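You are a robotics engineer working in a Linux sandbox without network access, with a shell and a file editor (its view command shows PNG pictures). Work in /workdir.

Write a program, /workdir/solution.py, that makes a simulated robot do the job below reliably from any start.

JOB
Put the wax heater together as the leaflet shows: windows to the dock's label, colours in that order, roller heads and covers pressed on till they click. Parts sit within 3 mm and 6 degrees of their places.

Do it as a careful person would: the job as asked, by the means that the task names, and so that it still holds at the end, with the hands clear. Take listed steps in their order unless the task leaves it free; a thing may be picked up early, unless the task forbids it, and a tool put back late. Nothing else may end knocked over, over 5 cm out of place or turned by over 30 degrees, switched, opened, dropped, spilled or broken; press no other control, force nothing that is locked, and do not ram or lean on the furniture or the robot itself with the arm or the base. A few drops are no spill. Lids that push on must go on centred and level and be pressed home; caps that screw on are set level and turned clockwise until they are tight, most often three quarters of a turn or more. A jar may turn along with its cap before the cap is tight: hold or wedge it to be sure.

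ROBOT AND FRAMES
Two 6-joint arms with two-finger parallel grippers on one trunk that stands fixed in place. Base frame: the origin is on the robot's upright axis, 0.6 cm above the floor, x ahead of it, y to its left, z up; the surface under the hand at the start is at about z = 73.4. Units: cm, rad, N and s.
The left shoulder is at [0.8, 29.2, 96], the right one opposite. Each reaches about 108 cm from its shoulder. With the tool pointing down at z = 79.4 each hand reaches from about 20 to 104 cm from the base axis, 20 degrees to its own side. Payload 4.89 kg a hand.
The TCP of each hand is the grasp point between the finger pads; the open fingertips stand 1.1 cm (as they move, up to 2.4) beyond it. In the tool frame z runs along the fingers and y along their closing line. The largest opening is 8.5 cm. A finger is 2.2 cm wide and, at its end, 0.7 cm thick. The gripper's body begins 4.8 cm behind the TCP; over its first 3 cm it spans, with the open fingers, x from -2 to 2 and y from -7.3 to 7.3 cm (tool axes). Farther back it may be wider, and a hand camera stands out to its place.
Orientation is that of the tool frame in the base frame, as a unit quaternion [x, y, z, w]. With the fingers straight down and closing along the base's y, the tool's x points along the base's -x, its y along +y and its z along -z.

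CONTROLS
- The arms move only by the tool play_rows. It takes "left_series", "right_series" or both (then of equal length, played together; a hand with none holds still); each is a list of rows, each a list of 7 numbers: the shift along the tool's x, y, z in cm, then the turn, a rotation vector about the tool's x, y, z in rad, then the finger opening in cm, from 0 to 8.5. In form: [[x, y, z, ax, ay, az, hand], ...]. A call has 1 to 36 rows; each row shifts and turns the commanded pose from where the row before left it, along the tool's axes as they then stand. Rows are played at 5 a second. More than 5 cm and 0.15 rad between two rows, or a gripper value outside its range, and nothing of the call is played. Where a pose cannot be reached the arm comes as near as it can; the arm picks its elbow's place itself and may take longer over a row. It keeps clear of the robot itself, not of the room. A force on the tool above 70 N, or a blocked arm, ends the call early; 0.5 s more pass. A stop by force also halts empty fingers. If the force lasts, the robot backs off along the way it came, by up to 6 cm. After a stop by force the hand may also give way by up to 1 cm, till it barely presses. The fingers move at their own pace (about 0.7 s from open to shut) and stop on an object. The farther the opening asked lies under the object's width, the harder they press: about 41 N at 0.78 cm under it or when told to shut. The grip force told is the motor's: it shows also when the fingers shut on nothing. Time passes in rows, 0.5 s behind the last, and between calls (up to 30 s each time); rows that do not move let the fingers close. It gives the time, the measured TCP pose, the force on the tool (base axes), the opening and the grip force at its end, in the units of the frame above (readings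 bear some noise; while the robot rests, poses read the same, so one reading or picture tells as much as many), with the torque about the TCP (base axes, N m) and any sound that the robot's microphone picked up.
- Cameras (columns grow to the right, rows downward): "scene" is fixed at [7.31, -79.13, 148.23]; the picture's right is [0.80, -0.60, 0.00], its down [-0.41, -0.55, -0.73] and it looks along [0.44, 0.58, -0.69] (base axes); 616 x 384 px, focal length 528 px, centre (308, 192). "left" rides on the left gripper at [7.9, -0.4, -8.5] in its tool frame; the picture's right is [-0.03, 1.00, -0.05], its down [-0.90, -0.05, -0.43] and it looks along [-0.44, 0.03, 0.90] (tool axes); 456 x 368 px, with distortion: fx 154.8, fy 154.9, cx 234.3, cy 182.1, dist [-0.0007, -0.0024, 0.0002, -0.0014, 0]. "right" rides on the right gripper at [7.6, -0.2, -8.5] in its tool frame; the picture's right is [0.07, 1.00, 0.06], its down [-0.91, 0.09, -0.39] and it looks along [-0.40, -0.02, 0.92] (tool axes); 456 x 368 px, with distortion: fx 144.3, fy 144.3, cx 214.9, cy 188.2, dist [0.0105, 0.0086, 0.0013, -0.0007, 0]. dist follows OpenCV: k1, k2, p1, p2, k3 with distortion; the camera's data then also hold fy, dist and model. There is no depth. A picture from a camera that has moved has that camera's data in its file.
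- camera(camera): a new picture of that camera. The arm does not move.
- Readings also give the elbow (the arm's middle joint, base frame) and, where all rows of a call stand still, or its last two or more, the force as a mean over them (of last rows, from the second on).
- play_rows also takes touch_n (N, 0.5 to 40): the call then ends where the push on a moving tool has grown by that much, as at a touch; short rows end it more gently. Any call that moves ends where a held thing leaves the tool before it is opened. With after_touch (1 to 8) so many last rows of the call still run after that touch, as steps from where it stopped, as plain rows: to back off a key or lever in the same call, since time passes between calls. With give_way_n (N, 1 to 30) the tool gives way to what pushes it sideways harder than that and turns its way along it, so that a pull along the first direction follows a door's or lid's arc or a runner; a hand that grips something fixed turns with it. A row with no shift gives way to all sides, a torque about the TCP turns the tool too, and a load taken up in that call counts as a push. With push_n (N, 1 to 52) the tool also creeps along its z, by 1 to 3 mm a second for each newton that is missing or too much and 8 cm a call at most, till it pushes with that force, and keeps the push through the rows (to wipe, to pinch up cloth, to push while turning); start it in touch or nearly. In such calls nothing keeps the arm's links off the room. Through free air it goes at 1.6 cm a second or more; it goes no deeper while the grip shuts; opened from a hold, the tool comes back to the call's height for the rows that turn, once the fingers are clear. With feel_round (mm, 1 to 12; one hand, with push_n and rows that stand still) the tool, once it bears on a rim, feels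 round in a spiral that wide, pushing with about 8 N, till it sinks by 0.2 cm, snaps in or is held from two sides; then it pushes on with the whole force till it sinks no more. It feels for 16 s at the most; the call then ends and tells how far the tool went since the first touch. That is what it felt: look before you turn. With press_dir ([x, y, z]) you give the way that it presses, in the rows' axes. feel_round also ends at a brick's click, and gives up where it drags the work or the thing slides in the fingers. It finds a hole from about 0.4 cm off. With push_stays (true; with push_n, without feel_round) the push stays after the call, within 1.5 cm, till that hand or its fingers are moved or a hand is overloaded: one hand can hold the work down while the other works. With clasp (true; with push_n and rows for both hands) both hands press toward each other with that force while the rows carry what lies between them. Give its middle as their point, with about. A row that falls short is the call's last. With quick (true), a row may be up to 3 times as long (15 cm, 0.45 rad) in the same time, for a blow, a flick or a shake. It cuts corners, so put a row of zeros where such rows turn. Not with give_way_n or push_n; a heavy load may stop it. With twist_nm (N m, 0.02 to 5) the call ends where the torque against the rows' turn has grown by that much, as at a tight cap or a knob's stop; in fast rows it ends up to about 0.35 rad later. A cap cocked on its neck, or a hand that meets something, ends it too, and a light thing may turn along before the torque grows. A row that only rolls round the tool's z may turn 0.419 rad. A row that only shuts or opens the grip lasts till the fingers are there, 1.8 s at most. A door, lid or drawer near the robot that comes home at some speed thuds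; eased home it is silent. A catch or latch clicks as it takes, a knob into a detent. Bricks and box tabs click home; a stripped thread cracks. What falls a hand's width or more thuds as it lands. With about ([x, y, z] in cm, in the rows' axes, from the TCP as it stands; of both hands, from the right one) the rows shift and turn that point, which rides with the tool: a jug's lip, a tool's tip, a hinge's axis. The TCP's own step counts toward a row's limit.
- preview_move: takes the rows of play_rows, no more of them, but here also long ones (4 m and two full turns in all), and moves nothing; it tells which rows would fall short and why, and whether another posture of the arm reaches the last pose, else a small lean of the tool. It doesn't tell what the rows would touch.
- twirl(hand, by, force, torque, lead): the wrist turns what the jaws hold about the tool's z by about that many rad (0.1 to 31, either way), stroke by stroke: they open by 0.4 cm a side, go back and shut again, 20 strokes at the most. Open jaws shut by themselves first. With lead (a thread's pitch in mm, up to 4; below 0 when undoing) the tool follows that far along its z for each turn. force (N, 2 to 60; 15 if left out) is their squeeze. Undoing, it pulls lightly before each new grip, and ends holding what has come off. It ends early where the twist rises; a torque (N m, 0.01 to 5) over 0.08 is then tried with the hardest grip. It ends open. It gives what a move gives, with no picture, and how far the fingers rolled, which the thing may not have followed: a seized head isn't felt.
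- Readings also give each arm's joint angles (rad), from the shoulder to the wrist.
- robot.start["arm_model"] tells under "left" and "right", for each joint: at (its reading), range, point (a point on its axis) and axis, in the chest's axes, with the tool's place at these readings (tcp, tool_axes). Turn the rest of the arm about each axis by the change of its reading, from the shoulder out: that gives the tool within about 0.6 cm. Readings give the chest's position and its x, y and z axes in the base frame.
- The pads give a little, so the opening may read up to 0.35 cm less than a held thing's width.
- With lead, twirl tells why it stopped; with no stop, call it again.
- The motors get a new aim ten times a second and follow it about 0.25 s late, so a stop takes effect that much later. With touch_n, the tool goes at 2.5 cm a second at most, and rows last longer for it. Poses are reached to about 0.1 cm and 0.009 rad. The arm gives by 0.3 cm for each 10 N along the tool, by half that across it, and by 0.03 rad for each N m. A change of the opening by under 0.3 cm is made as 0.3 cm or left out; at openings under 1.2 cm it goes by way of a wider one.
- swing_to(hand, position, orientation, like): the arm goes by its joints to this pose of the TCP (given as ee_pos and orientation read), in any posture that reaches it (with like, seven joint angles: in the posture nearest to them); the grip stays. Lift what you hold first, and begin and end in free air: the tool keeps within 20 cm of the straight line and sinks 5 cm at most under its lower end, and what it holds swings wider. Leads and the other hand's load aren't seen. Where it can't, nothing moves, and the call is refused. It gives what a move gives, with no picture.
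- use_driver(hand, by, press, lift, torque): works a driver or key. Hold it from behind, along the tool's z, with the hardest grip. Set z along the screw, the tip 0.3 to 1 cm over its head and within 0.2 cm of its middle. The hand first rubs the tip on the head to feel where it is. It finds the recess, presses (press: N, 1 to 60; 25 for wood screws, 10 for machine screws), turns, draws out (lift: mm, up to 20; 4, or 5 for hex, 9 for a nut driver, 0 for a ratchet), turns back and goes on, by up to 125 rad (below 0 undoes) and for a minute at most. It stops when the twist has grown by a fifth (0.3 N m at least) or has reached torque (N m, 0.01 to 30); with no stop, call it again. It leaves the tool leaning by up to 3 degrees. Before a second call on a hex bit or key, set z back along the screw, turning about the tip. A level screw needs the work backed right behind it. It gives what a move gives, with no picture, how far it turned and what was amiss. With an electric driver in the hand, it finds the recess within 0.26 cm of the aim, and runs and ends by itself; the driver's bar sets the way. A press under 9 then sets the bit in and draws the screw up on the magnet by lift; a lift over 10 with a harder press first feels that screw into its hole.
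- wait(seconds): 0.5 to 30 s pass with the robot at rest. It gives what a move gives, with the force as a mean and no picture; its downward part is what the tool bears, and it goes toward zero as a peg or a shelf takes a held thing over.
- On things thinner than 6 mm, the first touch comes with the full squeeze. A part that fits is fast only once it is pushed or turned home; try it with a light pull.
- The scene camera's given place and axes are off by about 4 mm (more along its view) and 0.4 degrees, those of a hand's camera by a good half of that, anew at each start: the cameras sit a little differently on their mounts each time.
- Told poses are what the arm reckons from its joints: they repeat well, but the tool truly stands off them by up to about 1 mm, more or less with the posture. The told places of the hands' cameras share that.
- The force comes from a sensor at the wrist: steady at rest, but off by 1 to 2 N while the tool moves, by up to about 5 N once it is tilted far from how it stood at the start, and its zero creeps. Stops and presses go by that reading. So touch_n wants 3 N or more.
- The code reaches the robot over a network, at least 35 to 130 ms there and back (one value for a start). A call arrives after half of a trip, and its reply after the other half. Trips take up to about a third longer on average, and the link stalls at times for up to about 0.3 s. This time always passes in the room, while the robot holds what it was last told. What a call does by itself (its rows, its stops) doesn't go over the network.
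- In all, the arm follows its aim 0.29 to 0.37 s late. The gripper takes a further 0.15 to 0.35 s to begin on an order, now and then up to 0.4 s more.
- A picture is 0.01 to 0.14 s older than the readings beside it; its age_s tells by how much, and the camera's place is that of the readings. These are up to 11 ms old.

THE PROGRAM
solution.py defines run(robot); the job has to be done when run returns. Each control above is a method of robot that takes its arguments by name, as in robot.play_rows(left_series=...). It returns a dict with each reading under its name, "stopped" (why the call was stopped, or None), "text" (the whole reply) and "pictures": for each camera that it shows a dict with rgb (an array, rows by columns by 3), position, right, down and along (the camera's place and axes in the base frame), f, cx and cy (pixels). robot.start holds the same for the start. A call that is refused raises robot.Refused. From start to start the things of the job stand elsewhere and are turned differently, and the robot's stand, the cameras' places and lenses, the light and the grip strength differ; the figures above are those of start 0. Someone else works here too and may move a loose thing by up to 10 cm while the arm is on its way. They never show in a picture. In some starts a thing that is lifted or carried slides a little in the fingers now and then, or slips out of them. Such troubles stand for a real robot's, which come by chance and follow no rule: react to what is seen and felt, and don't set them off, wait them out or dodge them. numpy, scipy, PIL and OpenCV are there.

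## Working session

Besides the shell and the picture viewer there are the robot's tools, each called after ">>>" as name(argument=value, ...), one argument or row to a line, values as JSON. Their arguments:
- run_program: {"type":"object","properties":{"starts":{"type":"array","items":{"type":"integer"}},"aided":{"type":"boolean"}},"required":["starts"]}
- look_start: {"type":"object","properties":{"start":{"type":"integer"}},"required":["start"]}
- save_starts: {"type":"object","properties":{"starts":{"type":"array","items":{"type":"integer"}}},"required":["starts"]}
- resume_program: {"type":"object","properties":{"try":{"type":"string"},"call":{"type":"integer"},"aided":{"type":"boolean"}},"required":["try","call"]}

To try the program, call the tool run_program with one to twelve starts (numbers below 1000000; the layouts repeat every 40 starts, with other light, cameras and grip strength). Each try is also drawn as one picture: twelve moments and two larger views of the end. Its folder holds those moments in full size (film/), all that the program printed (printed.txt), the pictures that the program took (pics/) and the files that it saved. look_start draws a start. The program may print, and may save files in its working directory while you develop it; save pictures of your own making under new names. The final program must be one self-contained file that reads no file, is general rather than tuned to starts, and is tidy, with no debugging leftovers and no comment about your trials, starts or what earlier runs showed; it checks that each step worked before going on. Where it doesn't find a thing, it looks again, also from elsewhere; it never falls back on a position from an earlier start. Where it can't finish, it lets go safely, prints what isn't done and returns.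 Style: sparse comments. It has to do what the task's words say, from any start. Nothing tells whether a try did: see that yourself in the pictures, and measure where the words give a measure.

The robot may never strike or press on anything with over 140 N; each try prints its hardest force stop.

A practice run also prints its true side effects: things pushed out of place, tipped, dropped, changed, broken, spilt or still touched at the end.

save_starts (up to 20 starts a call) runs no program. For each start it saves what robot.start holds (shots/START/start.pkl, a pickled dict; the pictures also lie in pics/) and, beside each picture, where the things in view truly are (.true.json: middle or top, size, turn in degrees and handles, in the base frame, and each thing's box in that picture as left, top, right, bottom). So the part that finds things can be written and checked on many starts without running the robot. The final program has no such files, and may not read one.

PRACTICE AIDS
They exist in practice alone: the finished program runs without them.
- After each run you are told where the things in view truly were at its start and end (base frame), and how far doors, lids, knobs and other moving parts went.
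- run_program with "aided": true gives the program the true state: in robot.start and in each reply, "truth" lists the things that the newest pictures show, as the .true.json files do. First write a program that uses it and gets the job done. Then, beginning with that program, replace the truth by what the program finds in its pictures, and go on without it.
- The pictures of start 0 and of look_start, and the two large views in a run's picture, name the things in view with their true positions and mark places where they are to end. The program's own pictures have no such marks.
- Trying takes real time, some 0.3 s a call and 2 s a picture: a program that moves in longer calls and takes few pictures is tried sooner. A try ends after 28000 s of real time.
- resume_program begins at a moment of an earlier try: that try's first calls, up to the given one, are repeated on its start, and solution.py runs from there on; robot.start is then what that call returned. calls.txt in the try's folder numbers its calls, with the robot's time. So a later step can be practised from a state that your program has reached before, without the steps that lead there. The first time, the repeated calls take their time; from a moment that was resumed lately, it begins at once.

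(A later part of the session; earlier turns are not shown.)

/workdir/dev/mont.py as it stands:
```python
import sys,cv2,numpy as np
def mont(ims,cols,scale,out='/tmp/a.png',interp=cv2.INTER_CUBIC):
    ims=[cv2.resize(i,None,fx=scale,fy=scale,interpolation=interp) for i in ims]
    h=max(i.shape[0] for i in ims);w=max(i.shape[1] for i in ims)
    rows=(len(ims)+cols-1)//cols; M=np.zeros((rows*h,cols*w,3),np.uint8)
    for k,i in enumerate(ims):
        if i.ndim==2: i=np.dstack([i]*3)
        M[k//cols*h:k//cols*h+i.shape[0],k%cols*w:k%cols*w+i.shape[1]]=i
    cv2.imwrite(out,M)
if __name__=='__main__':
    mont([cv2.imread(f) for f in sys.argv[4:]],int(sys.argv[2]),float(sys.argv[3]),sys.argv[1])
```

>>> run_program(
  starts=[68,69,70,71,72,73,74,75,76,77,78,79],
  aided=true,
)

```text
start 68: the program ran to its end; ended at 74 s after 66 calls; force stops 0; side effects: none; picture: runs/010_start68/film.png
truly, at the start (base frame, cm): cartridge heater middle [46.4, 20.7, 81.4], turned 64.0 degrees; yellow wax cartridge middle [60.7, -36.7, 80.5], turned -38.0 degrees; cartridge heater middle [53.8, 13.1, 81.4], turned -67.0 degrees; pink wax cartridge middle [51.6, -16.9, 81.7], turned 112.0 degrees; cartridge heater middle [53.8, 20.8, 81.4], turned 107.0 degrees; green wax cartridge middle [61.9, -28.0, 81.7], turned -87.0 degrees; roller head middle [41.7, -22.0, 77.2], turned -62.0 degrees; dust cover middle [69.6, -27.5, 77.8], turned 77.0 degrees; roller head middle [65.1, 12.4, 77.2], turned 19.0 degrees; dust cover middle [40.2, -2.2, 77.8], turned 41.0 degrees; roller head middle [65.2, 23.8, 77.2], turned -154.0 degrees; dust cover middle [70.1, -16.7, 77.8], turned 67.0 degrees; heater dock middle [58.2, -3.7, 77.9], turned -86.0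 degrees; black job board middle [53.7, -4.0, 76.6], turned -86.0 degrees; towel middle [81.5, 34.2, 77.4], its own corners [[91.3, 38.2, 77.1], [88.1, 28.0, 75.2], [88.4, 29.2, 75.8], [74.7, 46.2, 76.0]], 23% lying open; wax heater leaflet middle [87.9, -10.7, 88.2], turned -89.0 degrees
truly, at the end (base frame, cm): cartridge heater middle [46.4, 20.7, 81.4], turned 64.0 degrees; yellow wax cartridge middle [60.7, -36.7, 80.5], turned -38.0 degrees; cartridge heater middle [53.8, 13.1, 81.4], turned -67.0 degrees; pink wax cartridge middle [51.6, -16.9, 81.7], turned 112.0 degrees; cartridge heater middle [53.8, 20.8, 81.4], turned 107.0 degrees; green wax cartridge middle [61.9, -28.0, 81.7], turned -87.0 degrees; roller head middle [41.7, -22.0, 77.2], turned -62.0 degrees; dust cover middle [69.6, -27.5, 77.8], turned 77.0 degrees; roller head middle [65.1, 12.4, 77.2], turned 19.0 degrees; dust cover middle [40.2, -2.2, 77.8], turned 41.0 degrees; roller head middle [65.2, 23.8, 77.2], turned -154.0 degrees; dust cover middle [70.1, -16.7, 77.8], turned 67.0 degrees
T 68.57687830924988

start 69: the program ran to its end; ended at 75 s after 66 calls; force stops 0; side effects: none; picture: runs/010_start69/film.png
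truly, at the start (base frame, cm): cartridge heater middle [71.6, 21.1, 79.7], turned 147.0 degrees; yellow wax cartridge middle [53.0, -31.4, 78.8], turned 16.0 degrees; cartridge heater middle [72.1, 2.0, 79.7], turned 80.0 degrees; pink wax cartridge middle [53.5, -23.3, 80.0], turned 57.0 degrees; cartridge heater middle [63.4, 26.7, 79.7], turned 91.0 degrees; green wax cartridge middle [63.0, -26.5, 80.0], turned -135.0 degrees; roller head middle [44.8, 21.0, 75.5], turned -24.0 degrees; dust cover middle [45.0, -0.3, 76.1], turned 79.0 degrees; roller head middle [48.8, 9.6, 75.5], turned 85.0 degrees; dust cover middle [57.7, -15.6, 76.1], turned 137.0 degrees; roller head middle [73.7, 14.3, 75.5], turned -110.0 degrees; dust cover middle [45.1, -11.0, 76.1], turned -109.0 degrees; heater dock middle [61.4, 0.9, 76.2], turned -103.0 degrees; towel middle [94.9, 30.1, 75.7], its own corners [[105.5, 31.0, 75.4], [99.4, 22.2, 73.5], [100.0, 23.2, 74.1], [92.0, 43.6, 74.3]], 23% lying open; black job board middle [57.0, 1.9, 74.9], turned -103.0 degrees; wax heater leaflet middle [89.1, -8.9, 86.5], turned -107.0 degrees
truly, at the end (base frame, cm): cartridge heater middle [71.6, 21.1, 79.7], turned 147.0 degrees; yellow wax cartridge middle [53.0, -31.4, 78.8], turned 16.0 degrees; cartridge heater middle [72.1, 2.0, 79.7], turned 80.0 degrees; pink wax cartridge middle [53.5, -23.3, 80.0], turned 57.0 degrees; cartridge heater middle [63.4, 26.7, 79.7], turned 91.0 degrees; green wax cartridge middle [63.0, -26.5, 80.0], turned -135.0 degrees; roller head middle [44.8, 21.0, 75.5], turned -24.0 degrees; dust cover middle [45.0, -0.3, 76.1], turned 79.0 degrees; roller head middle [48.8, 9.6, 75.5], turned 85.0 degrees; dust cover middle [57.7, -15.6, 76.1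], turned 137.0 degrees; roller head middle [73.7, 14.3, 75.5], turned -110.0 degrees; dust cover middle [45.1, -11.0, 76.1], turned -109.0 degrees; pump head middle [54.3, -77.4, 80.0], turned -103.0 degrees
T 68.51351881027222

start 70: the program ran to its end; ended at 76 s after 66 calls; force stops 0; side effects: none; picture: runs/010_start70/film.png
truly, at the start (base frame, cm): cartridge heater middle [66.6, 13.0, 81.5], turned -78.0 degrees; yellow wax cartridge middle [61.8, -34.2, 80.6], turned 146.0 degrees; cartridge heater middle [35.4, 13.6, 81.5], turned -74.0 degrees; pink wax cartridge middle [76.2, -35.8, 76.1], turned -141.0 degrees; cartridge heater middle [42.7, 35.4, 76.7], turned -142.0 degrees; green wax cartridge middle [42.5, -11.1, 81.8], turned 109.0 degrees; roller head middle [62.7, 28.0, 77.3], turned 132.0 degrees; dust cover middle [73.2, -10.1, 77.9], turned -102.0 degrees; roller head middle [56.1, -13.0, 77.3], turned 99.0 degrees; dust cover middle [45.0, -0.3, 77.9], turned -59.0 degrees; roller head middle [61.8, 21.0, 77.3], turned 36.0 degrees; dust cover middle [62.6, -15.7, 77.9], turned 1.0 degrees; heater dock middle [59.7, 0.6, 78.0], turned -75.0 degrees; black job board middle [55.4, -0.6, 76.7], turned -75.0 degrees; towel middle [75.6, 42.1, 77.4], its own corners [[84.5, 47.9, 77.2], [83.2, 37.2, 75.2], [83.3, 38.4, 75.8], [66.7, 52.6, 76.1]], 23% lying open
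truly, at the end (base frame, cm): cartridge heater middle [66.6, 13.0, 81.5], turned -78.0 degrees; yellow wax cartridge middle [61.8, -34.2, 80.6], turned 146.0 degrees; cartridge heater middle [35.4, 13.6, 81.5], turned -74.0 degrees; pink wax cartridge middle [76.2, -35.8, 76.1], turned -141.0 degrees; cartridge heater middle [42.7, 35.4, 76.7], turned -142.0 degrees; green wax cartridge middle [42.5, -11.1, 81.8], turned 109.0 degrees; roller head middle [62.7, 28.0, 77.3], turned 132.0 degrees; dust cover middle [73.2, -10.1, 77.9], turned -102.0 degrees; roller head middle [56.1, -13.0, 77.3], turned 99.0 degrees; dust cover middle [45.0, -0.3, 77.9], turned -59.0 degrees; roller head middle [61.8, 21.0, 77.3], turned 36.0 degrees; dust cover middle [62.6, -15.7, 77.9], turned 1.0 degrees
T 74.20027041435242

start 71: the program ran to its end; ended at 75 s after 66 calls; force stops 0; side effects: none; picture: runs/010_start71/film.png
truly, at the start (base frame, cm): cartridge heater middle [37.4, 31.9, 80.2], turned -56.0 degrees; yellow wax cartridge middle [54.8, -30.1, 79.3], turned -32.0 degrees; cartridge heater middle [41.1, 25.5, 80.2], turned -66.0 degrees; pink wax cartridge middle [58.4, -20.0, 80.5], turned 96.0 degrees; cartridge heater middle [52.1, 32.5, 80.2], turned 160.0 degrees; green wax cartridge middle [36.2, -29.6, 79.3], turned -35.0 degrees; roller head middle [60.5, 9.2, 76.0], turned -53.0 degrees; dust cover middle [44.1, -29.2, 76.1], turned 179.0 degrees; roller head middle [35.9, 1.5, 76.0], turned 179.0 degrees; dust cover middle [64.4, -20.2, 76.6], turned -105.0 degrees; roller head middle [60.3, 16.4, 76.0], turned -179.0 degrees; dust cover middle [37.4, -13.0, 76.6], turned 48.0 degrees; wax heater leaflet middle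 [83.3, -3.9, 86.9], turned -86.0 degrees; heater dock middle [53.8, 4.2, 76.7], turned -84.0 degrees; black job board middle [49.3, 3.7, 75.4], turned -84.0 degrees
truly, at the end (base frame, cm): cartridge heater middle [37.4, 31.9, 80.2], turned -56.0 degrees; yellow wax cartridge middle [54.8, -30.1, 79.3], turned -32.0 degrees; cartridge heater middle [41.1, 25.5, 80.2], turned -66.0 degrees; pink wax cartridge middle [58.4, -20.0, 80.5], turned 96.0 degrees; cartridge heater middle [52.1, 32.5, 80.2], turned 160.0 degrees; green wax cartridge middle [36.2, -29.6, 79.3], turned -35.0 degrees; roller head middle [60.5, 9.2, 76.0], turned -53.0 degrees; dust cover middle [44.1, -29.2, 76.1], turned 179.0 degrees; roller head middle [35.9, 1.5, 76.0], turned 179.0 degrees; dust cover middle [64.4, -20.2, 76.6], turned -105.0 degrees; roller head middle [60.3, 16.4, 76.0], turned -179.0 degrees; dust cover middle [37.4, -13.0, 76.6], turned 48.0 degrees
T 71.37931609153748

start 72: the program ran to its end; ended at 78 s after 66 calls; force stops 0; side effects: none; picture: runs/010_start72/film.png
truly, at the start (base frame, cm): cartridge heater middle [57.9, 25.2, 81.0], turned -8.0 degrees; yellow wax cartridge middle [87.2, -20.2, 81.3], turned 99.0 degrees; cartridge heater middle [87.8, 23.8, 81.0], turned 33.0 degrees; pink wax cartridge middle [73.8, -26.7, 81.3], turned 155.0 degrees; cartridge heater middle [83.1, 30.8, 81.0], turned -143.0 degrees; green wax cartridge middle [74.6, -36.0, 75.6], turned 24.0 degrees; roller head middle [74.2, -6.9, 76.8], turned -164.0 degrees; dust cover middle [93.2, -3.7, 77.4], turned -40.0 degrees; roller head middle [66.1, 3.4, 76.8], turned 140.0 degrees; dust cover middle [72.9, -15.5, 77.4], turned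 -153.0 degrees; roller head middle [75.2, 20.0, 76.8], turned -2.0 degrees; dust cover middle [85.9, -12.3, 77.4], turned -172.0 degrees; heater dock middle [81.6, 3.7, 77.5], turned -81.0 degrees; black job board middle [77.1, 3.0, 76.2], turned -82.0 degrees
truly, at the end (base frame, cm): cartridge heater middle [57.9, 25.2, 81.0], turned -8.0 degrees; yellow wax cartridge middle [87.2, -20.2, 81.3], turned 99.0 degrees; cartridge heater middle [87.8, 23.8, 81.0], turned 33.0 degrees; pink wax cartridge middle [73.8, -26.7, 81.3], turned 155.0 degrees; cartridge heater middle [83.1, 30.8, 81.0], turned -143.0 degrees; green wax cartridge middle [74.6, -36.0, 75.6], turned 24.0 degrees; roller head middle [74.2, -6.9, 76.8], turned -164.0 degrees; dust cover middle [93.2, -3.7, 77.4], turned -40.0 degrees; roller head middle [66.1, 3.4, 76.8], turned 140.0 degrees; dust cover middle [72.9, -15.5, 77.4], turned -153.0 degrees; roller head middle [75.2, 20.0, 76.8], turned -2.0 degrees; dust cover middle [85.9, -12.3, 77.4], turned -172.0 degrees
T 69.23509621620178

start 73: the program ran to its end; ended at 79 s after 66 calls; force stops 0; side effects: none; picture: runs/010_start73/film.png
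truly, at the start (base frame, cm): cartridge heater middle [44.1, 18.7, 79.9], turned -118.0 degrees; yellow wax cartridge middle [83.7, -34.9, 80.2], turned -25.0 degrees; cartridge heater middle [50.8, -14.3, 81.1], turned 140.0 degrees; pink wax cartridge middle [82.8, -25.2, 81.4], turned 121.0 degrees; cartridge heater middle [58.5, 18.8, 81.1], turned -27.0 degrees; green wax cartridge middle [76.6, -43.6, 75.8], turned 54.0 degrees; roller head middle [61.5, 25.5, 77.0], turned -69.0 degrees; dust cover middle [51.6, -4.8, 77.5], turned -124.0 degrees; roller head middle [38.9, 9.4, 77.0], turned -84.0 degrees; dust cover middle [79.3, -19.1, 77.5], turned -153.0 degrees; roller head middle [83.2, -8.8, 77.0], turned 123.0 degrees; dust cover middle [75.3, 1.2, 77.5], turned -53.0 degrees; heater dock middle [68.6, -5.1, 77.6], turned -59.0 degrees; black job board middle [64.7, -7.4, 76.3], turned -59.0 degrees; towel middle [72.4, 39.1, 77.1], its own corners [[79.4, 47.2, 76.9], [81.1, 36.6, 74.9], [80.8, 37.8, 75.5], [60.9, 46.8, 75.7]], 23% lying open; wax heater leaflet middle [97.4, -0.2, 87.9], turned -51.0 degrees
truly, at the end (base frame, cm): cartridge heater middle [44.1, 18.7, 79.9], turned -118.0 degrees; yellow wax cartridge middle [83.7, -34.9, 80.2], turned -25.0 degrees; cartridge heater middle [50.8, -14.3, 81.1], turned 140.0 degrees; pink wax cartridge middle [82.8, -25.2, 81.4], turned 121.0 degrees; cartridge heater middle [58.5, 18.8, 81.1], turned -27.0 degrees; green wax cartridge middle [76.6, -43.6, 75.8], turned 54.0 degrees; roller head middle [61.5, 25.5, 77.0], turned -69.0 degrees; dust cover middle [51.6, -4.8, 77.5], turned -124.0 degrees; roller head middle [38.9, 9.4, 77.0], turned -84.0 degrees; dust cover middle [79.3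, -19.1, 77.5], turned -153.0 degrees; roller head middle [83.2, -8.8, 77.0], turned 123.0 degrees; dust cover middle [75.3, 1.2, 77.5], turned -53.0 degrees
T 70.6150267124176

start 74: the program ran to its end; ended at 73 s after 66 calls; force stops 0; side effects: none; picture: runs/010_start74/film.png
truly, at the start (base frame, cm): cartridge heater middle [52.5, 26.8, 80.6], turned 107.0 degrees; yellow wax cartridge middle [52.5, -23.2, 80.9], turned 82.0 degrees; cartridge heater middle [50.8, 11.0, 80.6], turned -52.0 degrees; pink wax cartridge middle [61.4, -24.5, 80.9], turned 82.0 degrees; cartridge heater middle [60.6, 34.5, 79.4], turned 13.0 degrees; green wax cartridge middle [63.7, -33.0, 79.7], turned -86.0 degrees; roller head middle [74.1, 24.4, 76.4], turned 56.0 degrees; dust cover middle [45.0, 3.4, 77.0], turned -97.0 degrees; roller head middle [74.5, 5.7, 76.4], turned 119.0 degrees; dust cover middle [68.2, -19.2, 77.0], turned -96.0 degrees; roller head middle [74.9, 16.2, 76.4], turned 61.0 degrees; dust cover middle [52.9, -14.5, 77.0], turned 11.0 degrees; wax heater leaflet middle [89.2, -8.5, 87.4], turned -104.0 degrees; heater dock middle [62.7, 0.1, 77.1], turned -98.0 degrees; black job board middle [58.3, 0.7, 75.8], turned -98.0 degrees; torn diaphragm middle [80.3, -66.2, 75.1], turned -110.0 degrees
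truly, at the end (base frame, cm): cartridge heater middle [52.5, 26.8, 80.6], turned 107.0 degrees; yellow wax cartridge middle [52.5, -23.2, 80.9], turned 82.0 degrees; cartridge heater middle [50.8, 11.0, 80.6], turned -52.0 degrees; pink wax cartridge middle [61.4, -24.5, 80.9], turned 82.0 degrees; cartridge heater middle [60.6, 34.5, 79.4], turned 13.0 degrees; green wax cartridge middle [63.7, -33.0, 79.7], turned -86.0 degrees; roller head middle [74.1, 24.4, 76.4], turned 56.0 degrees; dust cover middle [45.0, 3.4, 77.0], turned -97.0 degrees; roller head middle [74.5, 5.7, 76.4], turned 119.0 degrees; dust cover middle [68.2, -19.2, 77.0], turned -96.0 degrees; roller head middle [74.9, 16.2, 76.4], turned 61.0 degrees; dust cover middle [52.9, -14.5, 77.0], turned 11.0 degrees; pump head middle [63.0, -78.5, 80.9], turned -98.0 degrees
T 66.52160453796387

start 75: the program ran to its end; ended at 75 s after 66 calls; force stops 0; side effects: none; picture: runs/010_start75/film.png
truly, at the start (base frame, cm): cartridge heater middle [53.2, 14.7, 80.8], turned -95.0 degrees; yellow wax cartridge middle [75.6, -45.4, 75.5], turned -170.0 degrees; cartridge heater middle [62.9, 21.7, 80.8], turned -27.0 degrees; pink wax cartridge middle [88.9, -15.3, 81.2], turned 80.0 degrees; cartridge heater middle [72.5, 30.3, 79.6], turned -102.0 degrees; green wax cartridge middle [85.7, -26.4, 81.2], turned 105.0 degrees; roller head middle [85.0, 6.0, 76.7], turned 98.0 degrees; dust cover middle [88.1, -35.8, 76.6], turned 142.0 degrees; roller head middle [64.1, -12.5, 76.7], turned 95.0 degrees; dust cover middle [64.6, 9.4, 77.2], turned -44.0 degrees; roller head middle [81.4, 22.9, 76.7], turned -13.0 degrees; dust cover middle [81.5, -19.9, 77.2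], turned -86.0 degrees; heater dock middle [77.7, -3.2, 77.3], turned -76.0 degrees; black job board middle [73.4, -4.3, 76.0], turned -76.0 degrees
truly, at the end (base frame, cm): cartridge heater middle [53.2, 14.7, 80.8], turned -95.0 degrees; yellow wax cartridge middle [75.6, -45.4, 75.5], turned -170.0 degrees; cartridge heater middle [62.9, 21.7, 80.8], turned -27.0 degrees; pink wax cartridge middle [88.9, -15.3, 81.2], turned 80.0 degrees; cartridge heater middle [72.5, 30.3, 79.6], turned -102.0 degrees; green wax cartridge middle [85.7, -26.4, 81.2], turned 105.0 degrees; roller head middle [85.0, 6.0, 76.7], turned 98.0 degrees; dust cover middle [88.1, -35.8, 76.6], turned 142.0 degrees; roller head middle [64.1, -12.5, 76.7], turned 95.0 degrees; dust cover middle [64.6, 9.4, 77.2], turned -44.0 degrees; roller head middle [81.4, 22.9, 76.7], turned -13.0 degrees; dust cover middle [81.5, -19.9, 77.2], turned -86.0 degrees
T 71.72590065002441

start 76: the program ran to its end; ended at 78 s after 66 calls; force stops 0; side effects: none; picture: runs/010_start76/film.png
truly, at the start (base frame, cm): cartridge heater middle [64.8, 21.9, 81.2], turned -63.0 degrees; yellow wax cartridge middle [55.7, -7.7, 81.5], turned 67.0 degrees; cartridge heater middle [80.8, 24.0, 81.2], turned -2.0 degrees; pink wax cartridge middle [60.7, -28.4, 75.9], turned 132.0 degrees; cartridge heater middle [76.7, 32.0, 81.2], turned 89.0 degrees; green wax cartridge middle [60.0, -13.1, 81.5], turned 77.0 degrees; roller head middle [54.0, 13.0, 77.1], turned -107.0 degrees; dust cover middle [56.0, 4.8, 77.6], turned -87.0 degrees; roller head middle [53.5, 21.3, 77.1], turned 178.0 degrees; dust cover middle [75.7, -9.6, 77.6], turned 43.0 degrees; roller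 head middle [70.3, 42.1, 76.3], turned 3.0 degrees; dust cover middle [82.7, 10.4, 77.6], turned -147.0 degrees; heater dock middle [72.0, 9.4, 77.7], turned -102.0 degrees; black job board middle [67.6, 10.3, 76.4], turned -102.0 degrees
truly, at the end (base frame, cm): cartridge heater middle [64.8, 21.9, 81.2], turned -63.0 degrees; yellow wax cartridge middle [55.7, -7.7, 81.5], turned 67.0 degrees; cartridge heater middle [80.8, 24.0, 81.2], turned -2.0 degrees; pink wax cartridge middle [60.7, -28.4, 75.9], turned 132.0 degrees; cartridge heater middle [76.7, 32.0, 81.2], turned 89.0 degrees; green wax cartridge middle [60.0, -13.1, 81.5], turned 77.0 degrees; roller head middle [54.0, 13.0, 77.1], turned -107.0 degrees; dust cover middle [56.0, 4.8, 77.6], turned -87.0 degrees; roller head middle [53.5, 21.3, 77.1], turned 178.0 degrees; dust cover middle [75.7, -9.6, 77.6], turned 43.0 degrees; roller head middle [70.3, 42.1, 76.3], turned 3.0 degrees; dust cover middle [82.7, 10.4, 77.6], turned -147.0 degrees; pump head middle [66.3, -69.0, 81.5], turned -102.0 degrees
T 71.03698015213013

start 77: the program ran to its end; ended at 76 s after 66 calls; force stops 0; side effects: none; picture: runs/010_start77/film.png
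truly, at the start (base frame, cm): cartridge heater middle [74.1, 26.2, 80.3], turned -80.0 degrees; yellow wax cartridge middle [65.2, -35.4, 79.5], turned 68.0 degrees; cartridge heater middle [89.1, 5.5, 80.3], turned -122.0 degrees; pink wax cartridge middle [74.7, -29.0, 80.7], turned 76.0 degrees; cartridge heater middle [84.2, 23.8, 80.3], turned 55.0 degrees; green wax cartridge middle [83.9, -23.4, 80.7], turned 83.0 degrees; roller head middle [81.7, 11.9, 76.2], turned 177.0 degrees; dust cover middle [66.6, -15.8, 76.7], turned 180.0 degrees; roller head middle [64.7, -2.6, 76.2], turned -21.0 degrees; dust cover middle [66.2, 6.0, 76.7], turned 23.0 degrees; roller head middle [57.7, -12.0, 76.2], turned 3.0 degrees; dust cover middle [84.8, -11.3, 76.7], turned -129.0 degrees; black job board middle [74.3, -3.7, 75.5], turned -104.0 degrees; heater dock middle [78.6, -4.8, 76.8], turned -104.0 degrees
truly, at the end (base frame, cm): cartridge heater middle [74.1, 26.2, 80.3], turned -80.0 degrees; yellow wax cartridge middle [65.2, -35.4, 79.5], turned 68.0 degrees; cartridge heater middle [89.1, 5.5, 80.3], turned -122.0 degrees; pink wax cartridge middle [74.7, -29.0, 80.7], turned 76.0 degrees; cartridge heater middle [84.2, 23.8, 80.3], turned 55.0 degrees; green wax cartridge middle [83.9, -23.4, 80.7], turned 83.0 degrees; roller head middle [81.7, 11.9, 76.2], turned 177.0 degrees; dust cover middle [66.6, -15.8, 76.7], turned 180.0 degrees; roller head middle [64.7, -2.6, 76.2], turned -21.0 degrees; dust cover middle [66.2, 6.0, 76.7], turned 23.0 degrees; roller head middle [57.7, -12.0, 76.2], turned 3.0 degrees; dust cover middle [84.8, -11.3, 76.7], turned -129.0 degrees
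T 66.37175488471985

start 78: the program ran to its end; ended at 76 s after 66 calls; force stops 0; side effects: none; picture: runs/010_start78/film.png
truly, at the start (base frame, cm): cartridge heater middle [47.9, 27.3, 79.8], turned 37.0 degrees; yellow wax cartridge middle [41.3, -23.8, 80.1], turned 80.0 degrees; cartridge heater middle [66.7, 22.9, 79.8], turned 109.0 degrees; pink wax cartridge middle [48.4, -33.7, 78.9], turned -92.0 degrees; cartridge heater middle [59.2, 24.8, 79.8], turned 94.0 degrees; green wax cartridge middle [42.5, -17.5, 80.1], turned 35.0 degrees; roller head middle [40.3, 10.1, 75.6], turned -18.0 degrees; dust cover middle [32.7, -0.2, 76.2], turned 25.0 degrees; roller head middle [64.5, 5.3, 75.6], turned -136.0 degrees; dust cover middle [34.9, -31.1, 75.7], turned 38.0 degrees; roller head middle [49.2, 16.2, 75.6], turned 43.0 degrees; dust cover middle [59.6, -13.4, 76.2], turned 139.0 degrees; heater dock middle [52.4, -0.9, 76.3], turned -100.0 degrees; black job board middle [48.0, -0.1, 75.0], turned -100.0 degrees; wax heater leaflet middle [79.5, -5.1, 86.6], turned -96.0 degrees; towel middle [84.2, 30.2, 75.8], its own corners [[94.7, 31.7, 75.5], [89.2, 22.6, 73.6], [89.7, 23.7, 74.2], [80.6, 43.5, 74.4]], 23% lying open
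truly, at the end (base frame, cm): yellow wax cartridge middle [41.3, -23.8, 80.1], turned 80.0 degrees; cartridge heater middle [66.7, 22.9, 79.8], turned 109.0 degrees; pink wax cartridge middle [48.4, -33.7, 78.9], turned -92.0 degrees; cartridge heater middle [59.2, 24.8, 79.8], turned 94.0 degrees; green wax cartridge middle [42.5, -17.5, 80.1], turned 35.0 degrees; roller head middle [40.3, 10.1, 75.6], turned -18.0 degrees; dust cover middle [32.7, -0.2, 76.2], turned 25.0 degrees; roller head middle [64.5, 5.3, 75.6], turned -136.0 degrees; dust cover middle [34.9, -31.1, 75.7], turned 38.0 degrees; roller head middle [49.2, 16.2, 75.6], turned 43.0 degrees; dust cover middle [59.6, -13.4, 76.2], turned 139.0 degrees; pump head middle [49.8, -79.4, 80.1], turned -100.0 degrees
T 74.59982657432556

start 79: the program ran to its end; ended at 77 s after 66 calls; force stops 0; side effects: none; picture: runs/010_start79/film.png
truly, at the start (base frame, cm): cartridge heater middle [40.7, 12.1, 80.5], turned 164.0 degrees; yellow wax cartridge middle [46.0, -42.4, 79.6], turned 146.0 degrees; cartridge heater middle [34.5, 28.1, 75.7], turned 36.0 degrees; pink wax cartridge middle [36.7, -25.1, 80.8], turned -72.0 degrees; cartridge heater middle [57.6, 18.7, 80.5], turned 125.0 degrees; green wax cartridge middle [51.6, -34.3, 80.8], turned -91.0 degrees; roller head middle [37.3, -16.9, 76.3], turned -116.0 degrees; dust cover middle [32.9, -4.3, 76.9], turned -12.0 degrees; roller head middle [39.7, 3.1, 76.3], turned -77.0 degrees; dust cover middle [29.7, -15.5, 76.9], turned 95.0 degrees; roller head middle [61.3, -4.0, 76.3], turned -72.0 degrees; dust cover middle [53.8, -43.4, 75.7], turned -176.0 degrees; heater dock middle [50.4, -9.7, 77.0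], turned -92.0 degrees; wax heater leaflet middle [78.0, -19.0, 87.2], turned -90.0 degrees; black job board middle [45.9, -9.6, 75.7], turned -92.0 degrees; towel middle [77.6, 25.5, 76.4], its own corners [[87.8, 28.5, 76.2], [83.5, 18.6, 74.3], [83.9, 19.8, 74.8], [72.1, 38.1, 75.1]], 23% lying open
truly, at the end (base frame, cm): cartridge heater middle [40.7, 12.1, 80.5], turned 164.0 degrees; yellow wax cartridge middle [46.0, -42.4, 79.6], turned 146.0 degrees; cartridge heater middle [34.5, 28.1, 75.7], turned 36.0 degrees; pink wax cartridge middle [36.7, -25.1, 80.8], turned -72.0 degrees; cartridge heater middle [57.6, 18.7, 80.5], turned 125.0 degrees; green wax cartridge middle [51.6, -34.3, 80.8], turned -91.0 degrees; roller head middle [37.3, -16.9, 76.3], turned -116.0 degrees; dust cover middle [32.9, -4.3, 76.9], turned -12.0 degrees; roller head middle [39.7, 3.1, 76.3], turned -77.0 degrees; dust cover middle [29.7, -15.5, 76.9], turned 95.0 degrees; roller head middle [61.3, -4.0, 76.3], turned -72.0 degrees; dust cover middle [53.8, -43.4, 75.7], turned -176.0 degrees
T 71.02245759963989
```

```bash
df -h /workdir; du -sh /workdir/runs
```

```text
Filesystem      Size  Used Avail Use% Mounted on
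/dev/vda        252G  2.4G   79G   3% /
885M	/workdir/runs
```

```bash
cd /workdir && ls && ls dev src 2>/dev/null; cat dev/mini.py
```

```text
data
dev
pics
runs
shots
solution.py
src
start0
dev:
ex1.py
ex2.py
ex3.py
ex4.py
leaf.py
mini.py
mont.py
rect0.py
stack0.py
stats.py

src:
import numpy as np, pickle, time
from scipy.spatial.transform import Rotation as Rot
def unit(v):
    v=np.asarray(v,float); return v/np.linalg.norm(v)
def Rz(a): return Rot.from_rotvec([0,0,a]).as_matrix()
def Ry(a): return Rot.from_rotvec([0,a,0]).as_matrix()
def Rx(a): return Rot.from_rotvec([a,0,0]).as_matrix()
DOWN=np.diag([-1.,1,-1])
class Bot:
    def __init__(s,robot):
        s.r=robot; s.last=robot.start; s.open={h:min(8.5,robot.start[h+'_opening']) for h in('left','right')}; s.log=[]
    def pose(s,h): return np.array(s.last[h+'_ee_pos'],float),Rot.from_quat(s.last[h+'_orientation']).as_matrix()
    def rows(s,h,p,R,op=None,step=4.,turn=.14):
        p0,R0=s.pose(h); op=s.open[h] if op is None else op
        rv=Rot.from_matrix(R0.T@R).as_rotvec(); d=np.asarray(p)-p0
        n=max(1,int(np.ceil(max(np.linalg.norm(d)/step,np.linalg.norm(rv)/turn))))
        out=[];Rc=R0
        for i in range(n):
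            out.append([*map(float,Rc.T@d/n),*map(float,rv/n),float(op)]); Rc=Rc@Rot.from_rotvec(rv/n).as_matrix()
        s.open[h]=op
        return out
    def play(s,h,rows,**k):
        for i in range(0,len(rows),36):
            s.last=s.r.play_rows(**{h+'_series':rows[i:i+36]},**k)
            if s.last['stopped']: print('STOP',s.last['stopped']); break
        return s.last
    def move(s,h,p,R,op=None,step=4.,**k):
        r=s.play(h,s.rows(h,p,R,op,step),**k)
        q,Q=s.pose(h)
        print('move',h,np.round(p,2),'err',np.round(q-p,2),np.round(Rot.from_matrix(R.T@Q).magnitude(),3),'F',r[h+'_ft_force'],'op',r[h+'_opening'],'t',r['clock'])
        return r
    def pic(s,c,tag=''):
        r=s.r.camera(camera=c); s.log.append((tag,c,{k:v for k,v in r.items()})); return r
    def save(s,n='log.pkl'): pickle.dump(s.log,open(n,'wb'))
def extra(r):
    return ' | '.join(l for l in r['text'].split('\n') if not l.startswith(('left_','right_','chest','clock','left joints','right joints')))
def frame(y,z):
    y=unit(y);z=unit(z);return np.column_stack([np.cross(y,z),y,z])
Z=np.array([0,0,1.])
def grip(b,h,op):
    b.open[h]=op; r=b.play(h,[[0,0,0,0,0,0,op]]); print('grip',op,r[h+'_opening'],r[h+'_gripper_force'],r[h+'_ft_force'],r[h+'_ee_pos'],r['clock'],extra(r))
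def tru(b,h,name,near):
    r=b.pic(h,name); T=[t for t in r['truth'] if name in t['name']]
    if T:
        t=min(T,key=lambda t:np.linalg.norm(np.array(t['centre'])-near)); print('TRUE',t); return t
def show(b,h,tag):
    r=b.last;print(tag,r[h+'_ee_pos'],r[h+'_ft_force'],r[h+'_wrist_torque'],r[h+'_opening'],r['clock'],extra(r))
def feel(b,h,n=15,w=4):
    p,R=b.pose(h)
    b.play(h,[[0,0,0,0,0,0,b.open[h]]]*5,push_n=n,feel_round=w,press_dir=[float(v) for v in R.T@-Z]); show(b,h,'feel')
BASE={'left':(np.array([6,42,96.]),-13.4),'right':(np.array([6,-42,96.]),13.4)}
def wrist(h,p,z):
    B,side=BASE[h];c=p-24.2*z-B;ahead=np.sqrt(c[0]**2+c[1]**2-side**2);pan=np.arctan2(c[1],c[0])-np.arctan2(side,ahead)
    n=np.array([-np.sin(pan),np.cos(pan),0]);return -unit(np.cross(z,n))
def roll(h,p,R):
    x0=wrist(h,p,R[:,2]);return np.arctan2(np.cross(x0,R[:,0])@R[:,2],x0@R[:,0])
def travel(b,h,p,R,op=None):
    p=np.asarray(p,float);p0,R0=b.pose(h);r0,r1=roll(h,p0,R0),roll(h,p,R);op=b.open[h] if op is None else op;b.open[h]=op
    n=2
    while 1:
        rows=[];pc,Rc=p0,R0
        for t in np.linspace(0,1,n+1)[1:]:
            q=p0+t*(p-p0);z=unit(R0[:,2]*(1-t)+R[:,2]*t);x=Rot.from_rotvec(z*(r0+t*(r1-r0))).apply(wrist(h,q,z));Q=np.column_stack([x,np.cross(z,x),z])
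            rows.append([*map(float,Rc.T@(q-pc)),*map(float,Rot.from_matrix(Rc.T@Q).as_rotvec()),float(op)]);pc,Rc=q,Q
        a=np.array(rows)
        if np.linalg.norm(a[:,:3],axis=1).max()<4.9 and np.linalg.norm(a[:,3:6],axis=1).max()<.148:break
        n+=1
    r=b.play(h,rows);q,Q=b.pose(h);print('travel',np.round(p,1),'roll',round(r1,2),r[h+'_joint angles'],np.round(q-p,2),np.round(Rot.from_matrix(R.T@Q).magnitude(),3),r['clock'])
```

```bash
cd /workdir && cat dev/ex4.py && cat dev/ex3.py && cat dev/stack0.py
```

```text
def reach(h,p,R):
    B,side=BASE[h];z=R[:,2];c=p-24.2*z-B;ahead=np.sqrt(max(1,c[0]**2+c[1]**2-side**2));pan=np.arctan2(c[1],c[0])-np.arctan2(side,ahead)
    n=np.array([-np.sin(pan),np.cos(pan),0]);return np.linalg.norm(c-side*n-10*unit(np.cross(z,n)))
def run(robot):
    b=Bot(robot); t0=time.time(); out=[]
    def pic(c,tag):
        r=robot.camera(camera=c); out.append(dict(tag=tag,cam=c,pic=r['pictures'][c],truth=r['truth'],state={k:v for k,v in b.last.items() if k not in('pictures','truth','text')})); return r['truth']
    def go(h,p,R):
        travel(b,h,p,R); b.play(h,[[0,0,0,0,0,0,8.5]])
    T=list(robot.start['truth'])
    for h,s in(('left',1),('right',-1)):
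        p,R=b.pose(h); b.move(h,[p[0],p[1],112],R)
    for h,s in(('left',1),('right',-1)):
        go(h,[56,s*26,112],DOWN);T+=pic(h,'first')
    d=[t for t in T if t['name']=='heater dock'][0];D=Rz(np.radians(d['yaw']));o=np.array(d['centre'])-1.8*Z
    travel(b,'right',[42,-58,112],Rz(-.4)@DOWN)
    for h,s in(('left',-1),('right',1)):
        def look(x,y,z,yaw,tilt,tag):
            while 1:
                R=D@Rz(np.pi/2+np.radians(yaw))@Ry(-np.radians(tilt))@DOWN;p=o+D@[x,y,z]-R@[7.8,0,-8.5]
                if reach(h,p,R)<79:break
                y-=1;tilt+=2.5 if yaw==0 else 0
            go(h,p,R);pic(h,tag)
        for x,y in((41,-20),(41,4),(24,4),(24,-20),(7,-20),(7,4)): look(s*x,y,31,0,-5,'survey')
        look(0,-13,22,0,20,'dock')
        look(s*3,0,25,s*75,0,'dock')
        look(-s*3,0,25,-s*75,0,'dock')
        travel(b,h,[42,-s*58,112],Rz(-s*.4)@DOWN)
    pic('scene','survey')
    pickle.dump(out,open('log.pkl','wb'));print('T',time.time()-t0)
def run(robot):
    b=Bot(robot); t0=time.time()
    D=Rz(np.radians(-88));o=np.array([50.8,-4.78,74.6]);slot=lambda k,z=0:o+D@[7.6*k,0,z]
    for h,name,c,yaw,phi,ty,tz,tip,op,zc in (('left','roller',[39.3,15.9,75.75],-78,30,-.35,-.35,2.17,6.3,14.85+1.45),('right','dust',[36.95,-11.7,76.3],58,35,-.7,.3,2.0,7.2,16.8+2.8)):
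        c=np.array(c);P=Rz(np.radians(yaw))@Rx(np.pi/2);phi=np.radians(phi);d=np.array([0,-np.cos(phi),-np.sin(phi)])
        G=frame([-1,0,0],d);g=np.array([0,ty,tz])-tip*d
        R=P@G;p=c+P@g;print('x',R[:,0])
        travel(b,h,p+18*Z,R,op);b.move(h,p+4*Z,R);b.pic(h);b.move(h,p,R,step=1.5);b.pic(h);grip(b,h,0);b.move(h,p+22*Z,R);tru(b,h,name,c+22*Z)
        F=D@Rz(np.pi);R=F@G;p=slot(0,zc)+F@g
        travel(b,h,p+6*Z,R);b.move(h,p+.6*Z,R);tru(b,h,name,p);b.pic('scene')
        b.move(h,p-7*Z,R,step=.2,touch_n=5);show(b,h,'touch');tru(b,h,name,p)
        for f in (8,15,25,35,45):
            b.play(h,[[0,0,0,0,0,0,0]]*5,push_n=f,press_dir=[float(v) for v in R.T@-Z]);show(b,h,f'push{f}')
            if 'click' in b.last['text']: print(b.last.keys());break
        tru(b,h,name,p);grip(b,h,op-.5);b.move(h,b.pose(h)[0]+6*Z,R);tru(b,h,name,p);b.pic('scene')
        b.move(h,b.pose(h)[0]+6*Z,R);R=frame(D[:,1]*(1 if h=='right' else -1),-Z);travel(b,h,slot(0,25),R,8.5);b.move(h,slot(0,21)-4*R[:,0],R);b.pic(h)
        travel(b,h,slot(0,24),DOWN);b.move(h,slot(0,19.5),DOWN);b.pic(h);b.move(h,slot(0,25),DOWN)
        travel(b,h,[45,42 if h=='left' else -42,108],DOWN);print('T',time.time()-t0)
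    b.save()
import sys;sys.path.insert(0,'dev')
import pickle,numpy as np,cv2,warnings
warnings.simplefilter('ignore')
from mini import *
from mont import mont
def proj(p,P):
    Q=P-p['position'];z=Q@p['along'];z=np.maximum(z,.1);x=Q@p['right']/z;y=Q@p['down']/z
    bad=x*x+y*y>4
    if 'dist' in p:
        k1,k2,p1,p2,k3=p['dist'];r=x*x+y*y;g=1+k1*r+k2*r*r
        x,y=x*g+2*p1*x*y+p2*(r+2*x*x),y*g+p1*(r+2*y*y)+2*p2*x*y
    x[bad]=99
    return (x*p['f']+p['cx']).astype('f4'),(y*p.get('fy',p['f'])+p['cy']).astype('f4')
ims=[]
for s in (40,41,42):
    L=pickle.load(open(f'runs/007_start{s}/log.pkl','rb'))
    d=[t for l in L for t in l['truth'] if t['name']=='heater dock'][0];R=Rz(np.radians(d['yaw']));o=np.array(d['centre'])-1.8*Z
    M={c:cv2.erode((np.percentile([l['pic']['rgb'].max(2) for l in L if l['cam']==c],70,axis=0)>55).astype('u1'),np.ones((7,7))) for c in('left','right')}
    for z in (2.3,10.4):
        u,v=np.meshgrid(np.arange(-50,50,1/8),np.arange(17,-28,-1/8));P=np.dstack([u,v,u*0+z])@R.T+o;S=[]
        for l in L:
            if l['cam']=='scene':continue
            x,y=proj(l['pic'],P);im=cv2.remap(l['pic']['rgb'][...,::-1].astype('f4'),x,y,1);im[cv2.remap(M[l['cam']],x,y,0)==0]=np.nan;S.append(im)
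        ims.append(np.nan_to_num(np.nanmedian(S,0)).astype('u1'))
mont(ims,2,1)
```

View /workdir/start0/pics/000_scene.png

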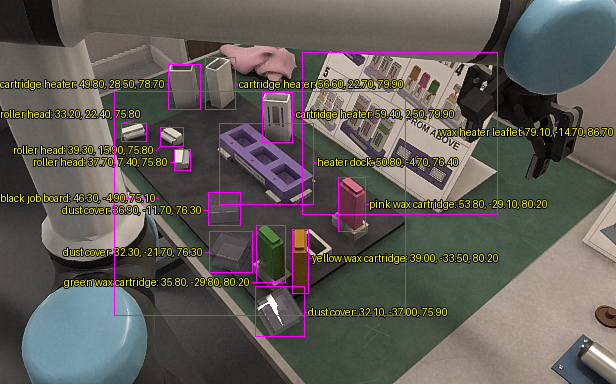

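```bash
cd /workdir && cat dev/mont.py dev/stats.py; ls runs/007_start40/pics; python3 dev/mont.py /tmp/m.png 4 1 runs/007_start40/pics/*_left.png; cat runs/007_start40/calls.txt | head -20
```

```text
import sys,cv2,numpy as np
def mont(ims,cols,scale,out='/tmp/a.png',interp=cv2.INTER_CUBIC):
    ims=[cv2.resize(i,None,fx=scale,fy=scale,interpolation=interp) for i in ims]
    h=max(i.shape[0] for i in ims);w=max(i.shape[1] for i in ims)
    rows=(len(ims)+cols-1)//cols; M=np.zeros((rows*h,cols*w,3),np.uint8)
    for k,i in enumerate(ims):
        if i.ndim==2: i=np.dstack([i]*3)
        M[k//cols*h:k//cols*h+i.shape[0],k%cols*w:k%cols*w+i.shape[1]]=i
    cv2.imwrite(out,M)
if __name__=='__main__':
    mont([cv2.imread(f) for f in sys.argv[4:]],int(sys.argv[2]),float(sys.argv[3]),sys.argv[1])
import pickle,json,numpy as np
def things(i):
    out={}
    for c in ('scene','left','right'):
        for t in json.load(open(f'/workdir/shots/{i}/pics/000_{c}.true.json'))['things']:
            out[(t['name'],tuple(t.get('centre',[])))]=t
    return list(out.values())
if __name__=='__main__':
  for i in range(40):
    T=things(i); s=pickle.load(open(f'shots/{i}/start.pkl','rb'))
    d=[t for t in T if t['name']=='heater dock']
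    if not d: print(i,'nodock');continue
    d=d[0]
    a=np.radians(d['yaw']+90); R=np.array([[np.cos(a),np.sin(a)],[-np.sin(a),np.cos(a)]])
    z0=d['foot_top_z'][0]
    def f(t):
        p=R@(np.array(t['centre'][:2])-d['centre'][:2]); return f"({p[0]:.0f},{p[1]:.0f}{'' if abs(t['foot_top_z'][0]-z0)<.3 else 'L'} t{t['tilt']})"
    line=f"{i} D{d['centre']} {d['yaw']+90:.0f} "
    for n,k in (('cartridge heater','H'),('wax cartridge','W'),('roller head','R'),('dust cover','C')):
        line+=k+''.join(f(t) for t in T if n in t['name'])+' '
    for t in T:
        if t['name']=='wax heater leaflet': line+='Lf'+f(t)[:-5]+f" {t['yaw']-d['yaw']:.0f})"
    print(line)
000_left.json
000_left.png
000_right.json
000_right.png
000_scene.json
000_scene.png
005_left.json
005_left.png
009_right.json
009_right.png
014_left.json
014_left.png
017_left.json
017_left.png
021_left.json
021_left.png
024_left.json
024_left.png
028_left.json
028_left.png
031_left.json
031_left.png
035_left.json
035_left.png
038_left.json
038_left.png
042_left.json
042_left.png
047_right.json
047_right.png
050_right.json
050_right.png
054_right.json
054_right.png
057_right.json
057_right.png
061_right.json
061_right.png
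064_right.json
064_right.png
068_right.json
068_right.png
071_right.json
071_right.png
075_right.json
075_right.png
077_scene.json
077_scene.png
1 1.3 s play_rows
2 2.4 s play_rows
3 3.9 s play_rows
4 4.8 s play_rows
5 4.9 s camera
6 6.4 s play_rows
7 7.3 s play_rows
8 7.3 s camera
9 9.7 s play_rows
10 11.5 s play_rows
11 12.4 s play_rows
12 12.5 s camera
13 14.2 s play_rows
14 15.1 s play_rows
15 15.2 s camera
16 16.9 s play_rows
17 17.8 s play_rows
18 17.8 s camera
19 19.6 s play_rows
20 20.4 s play_rows
```

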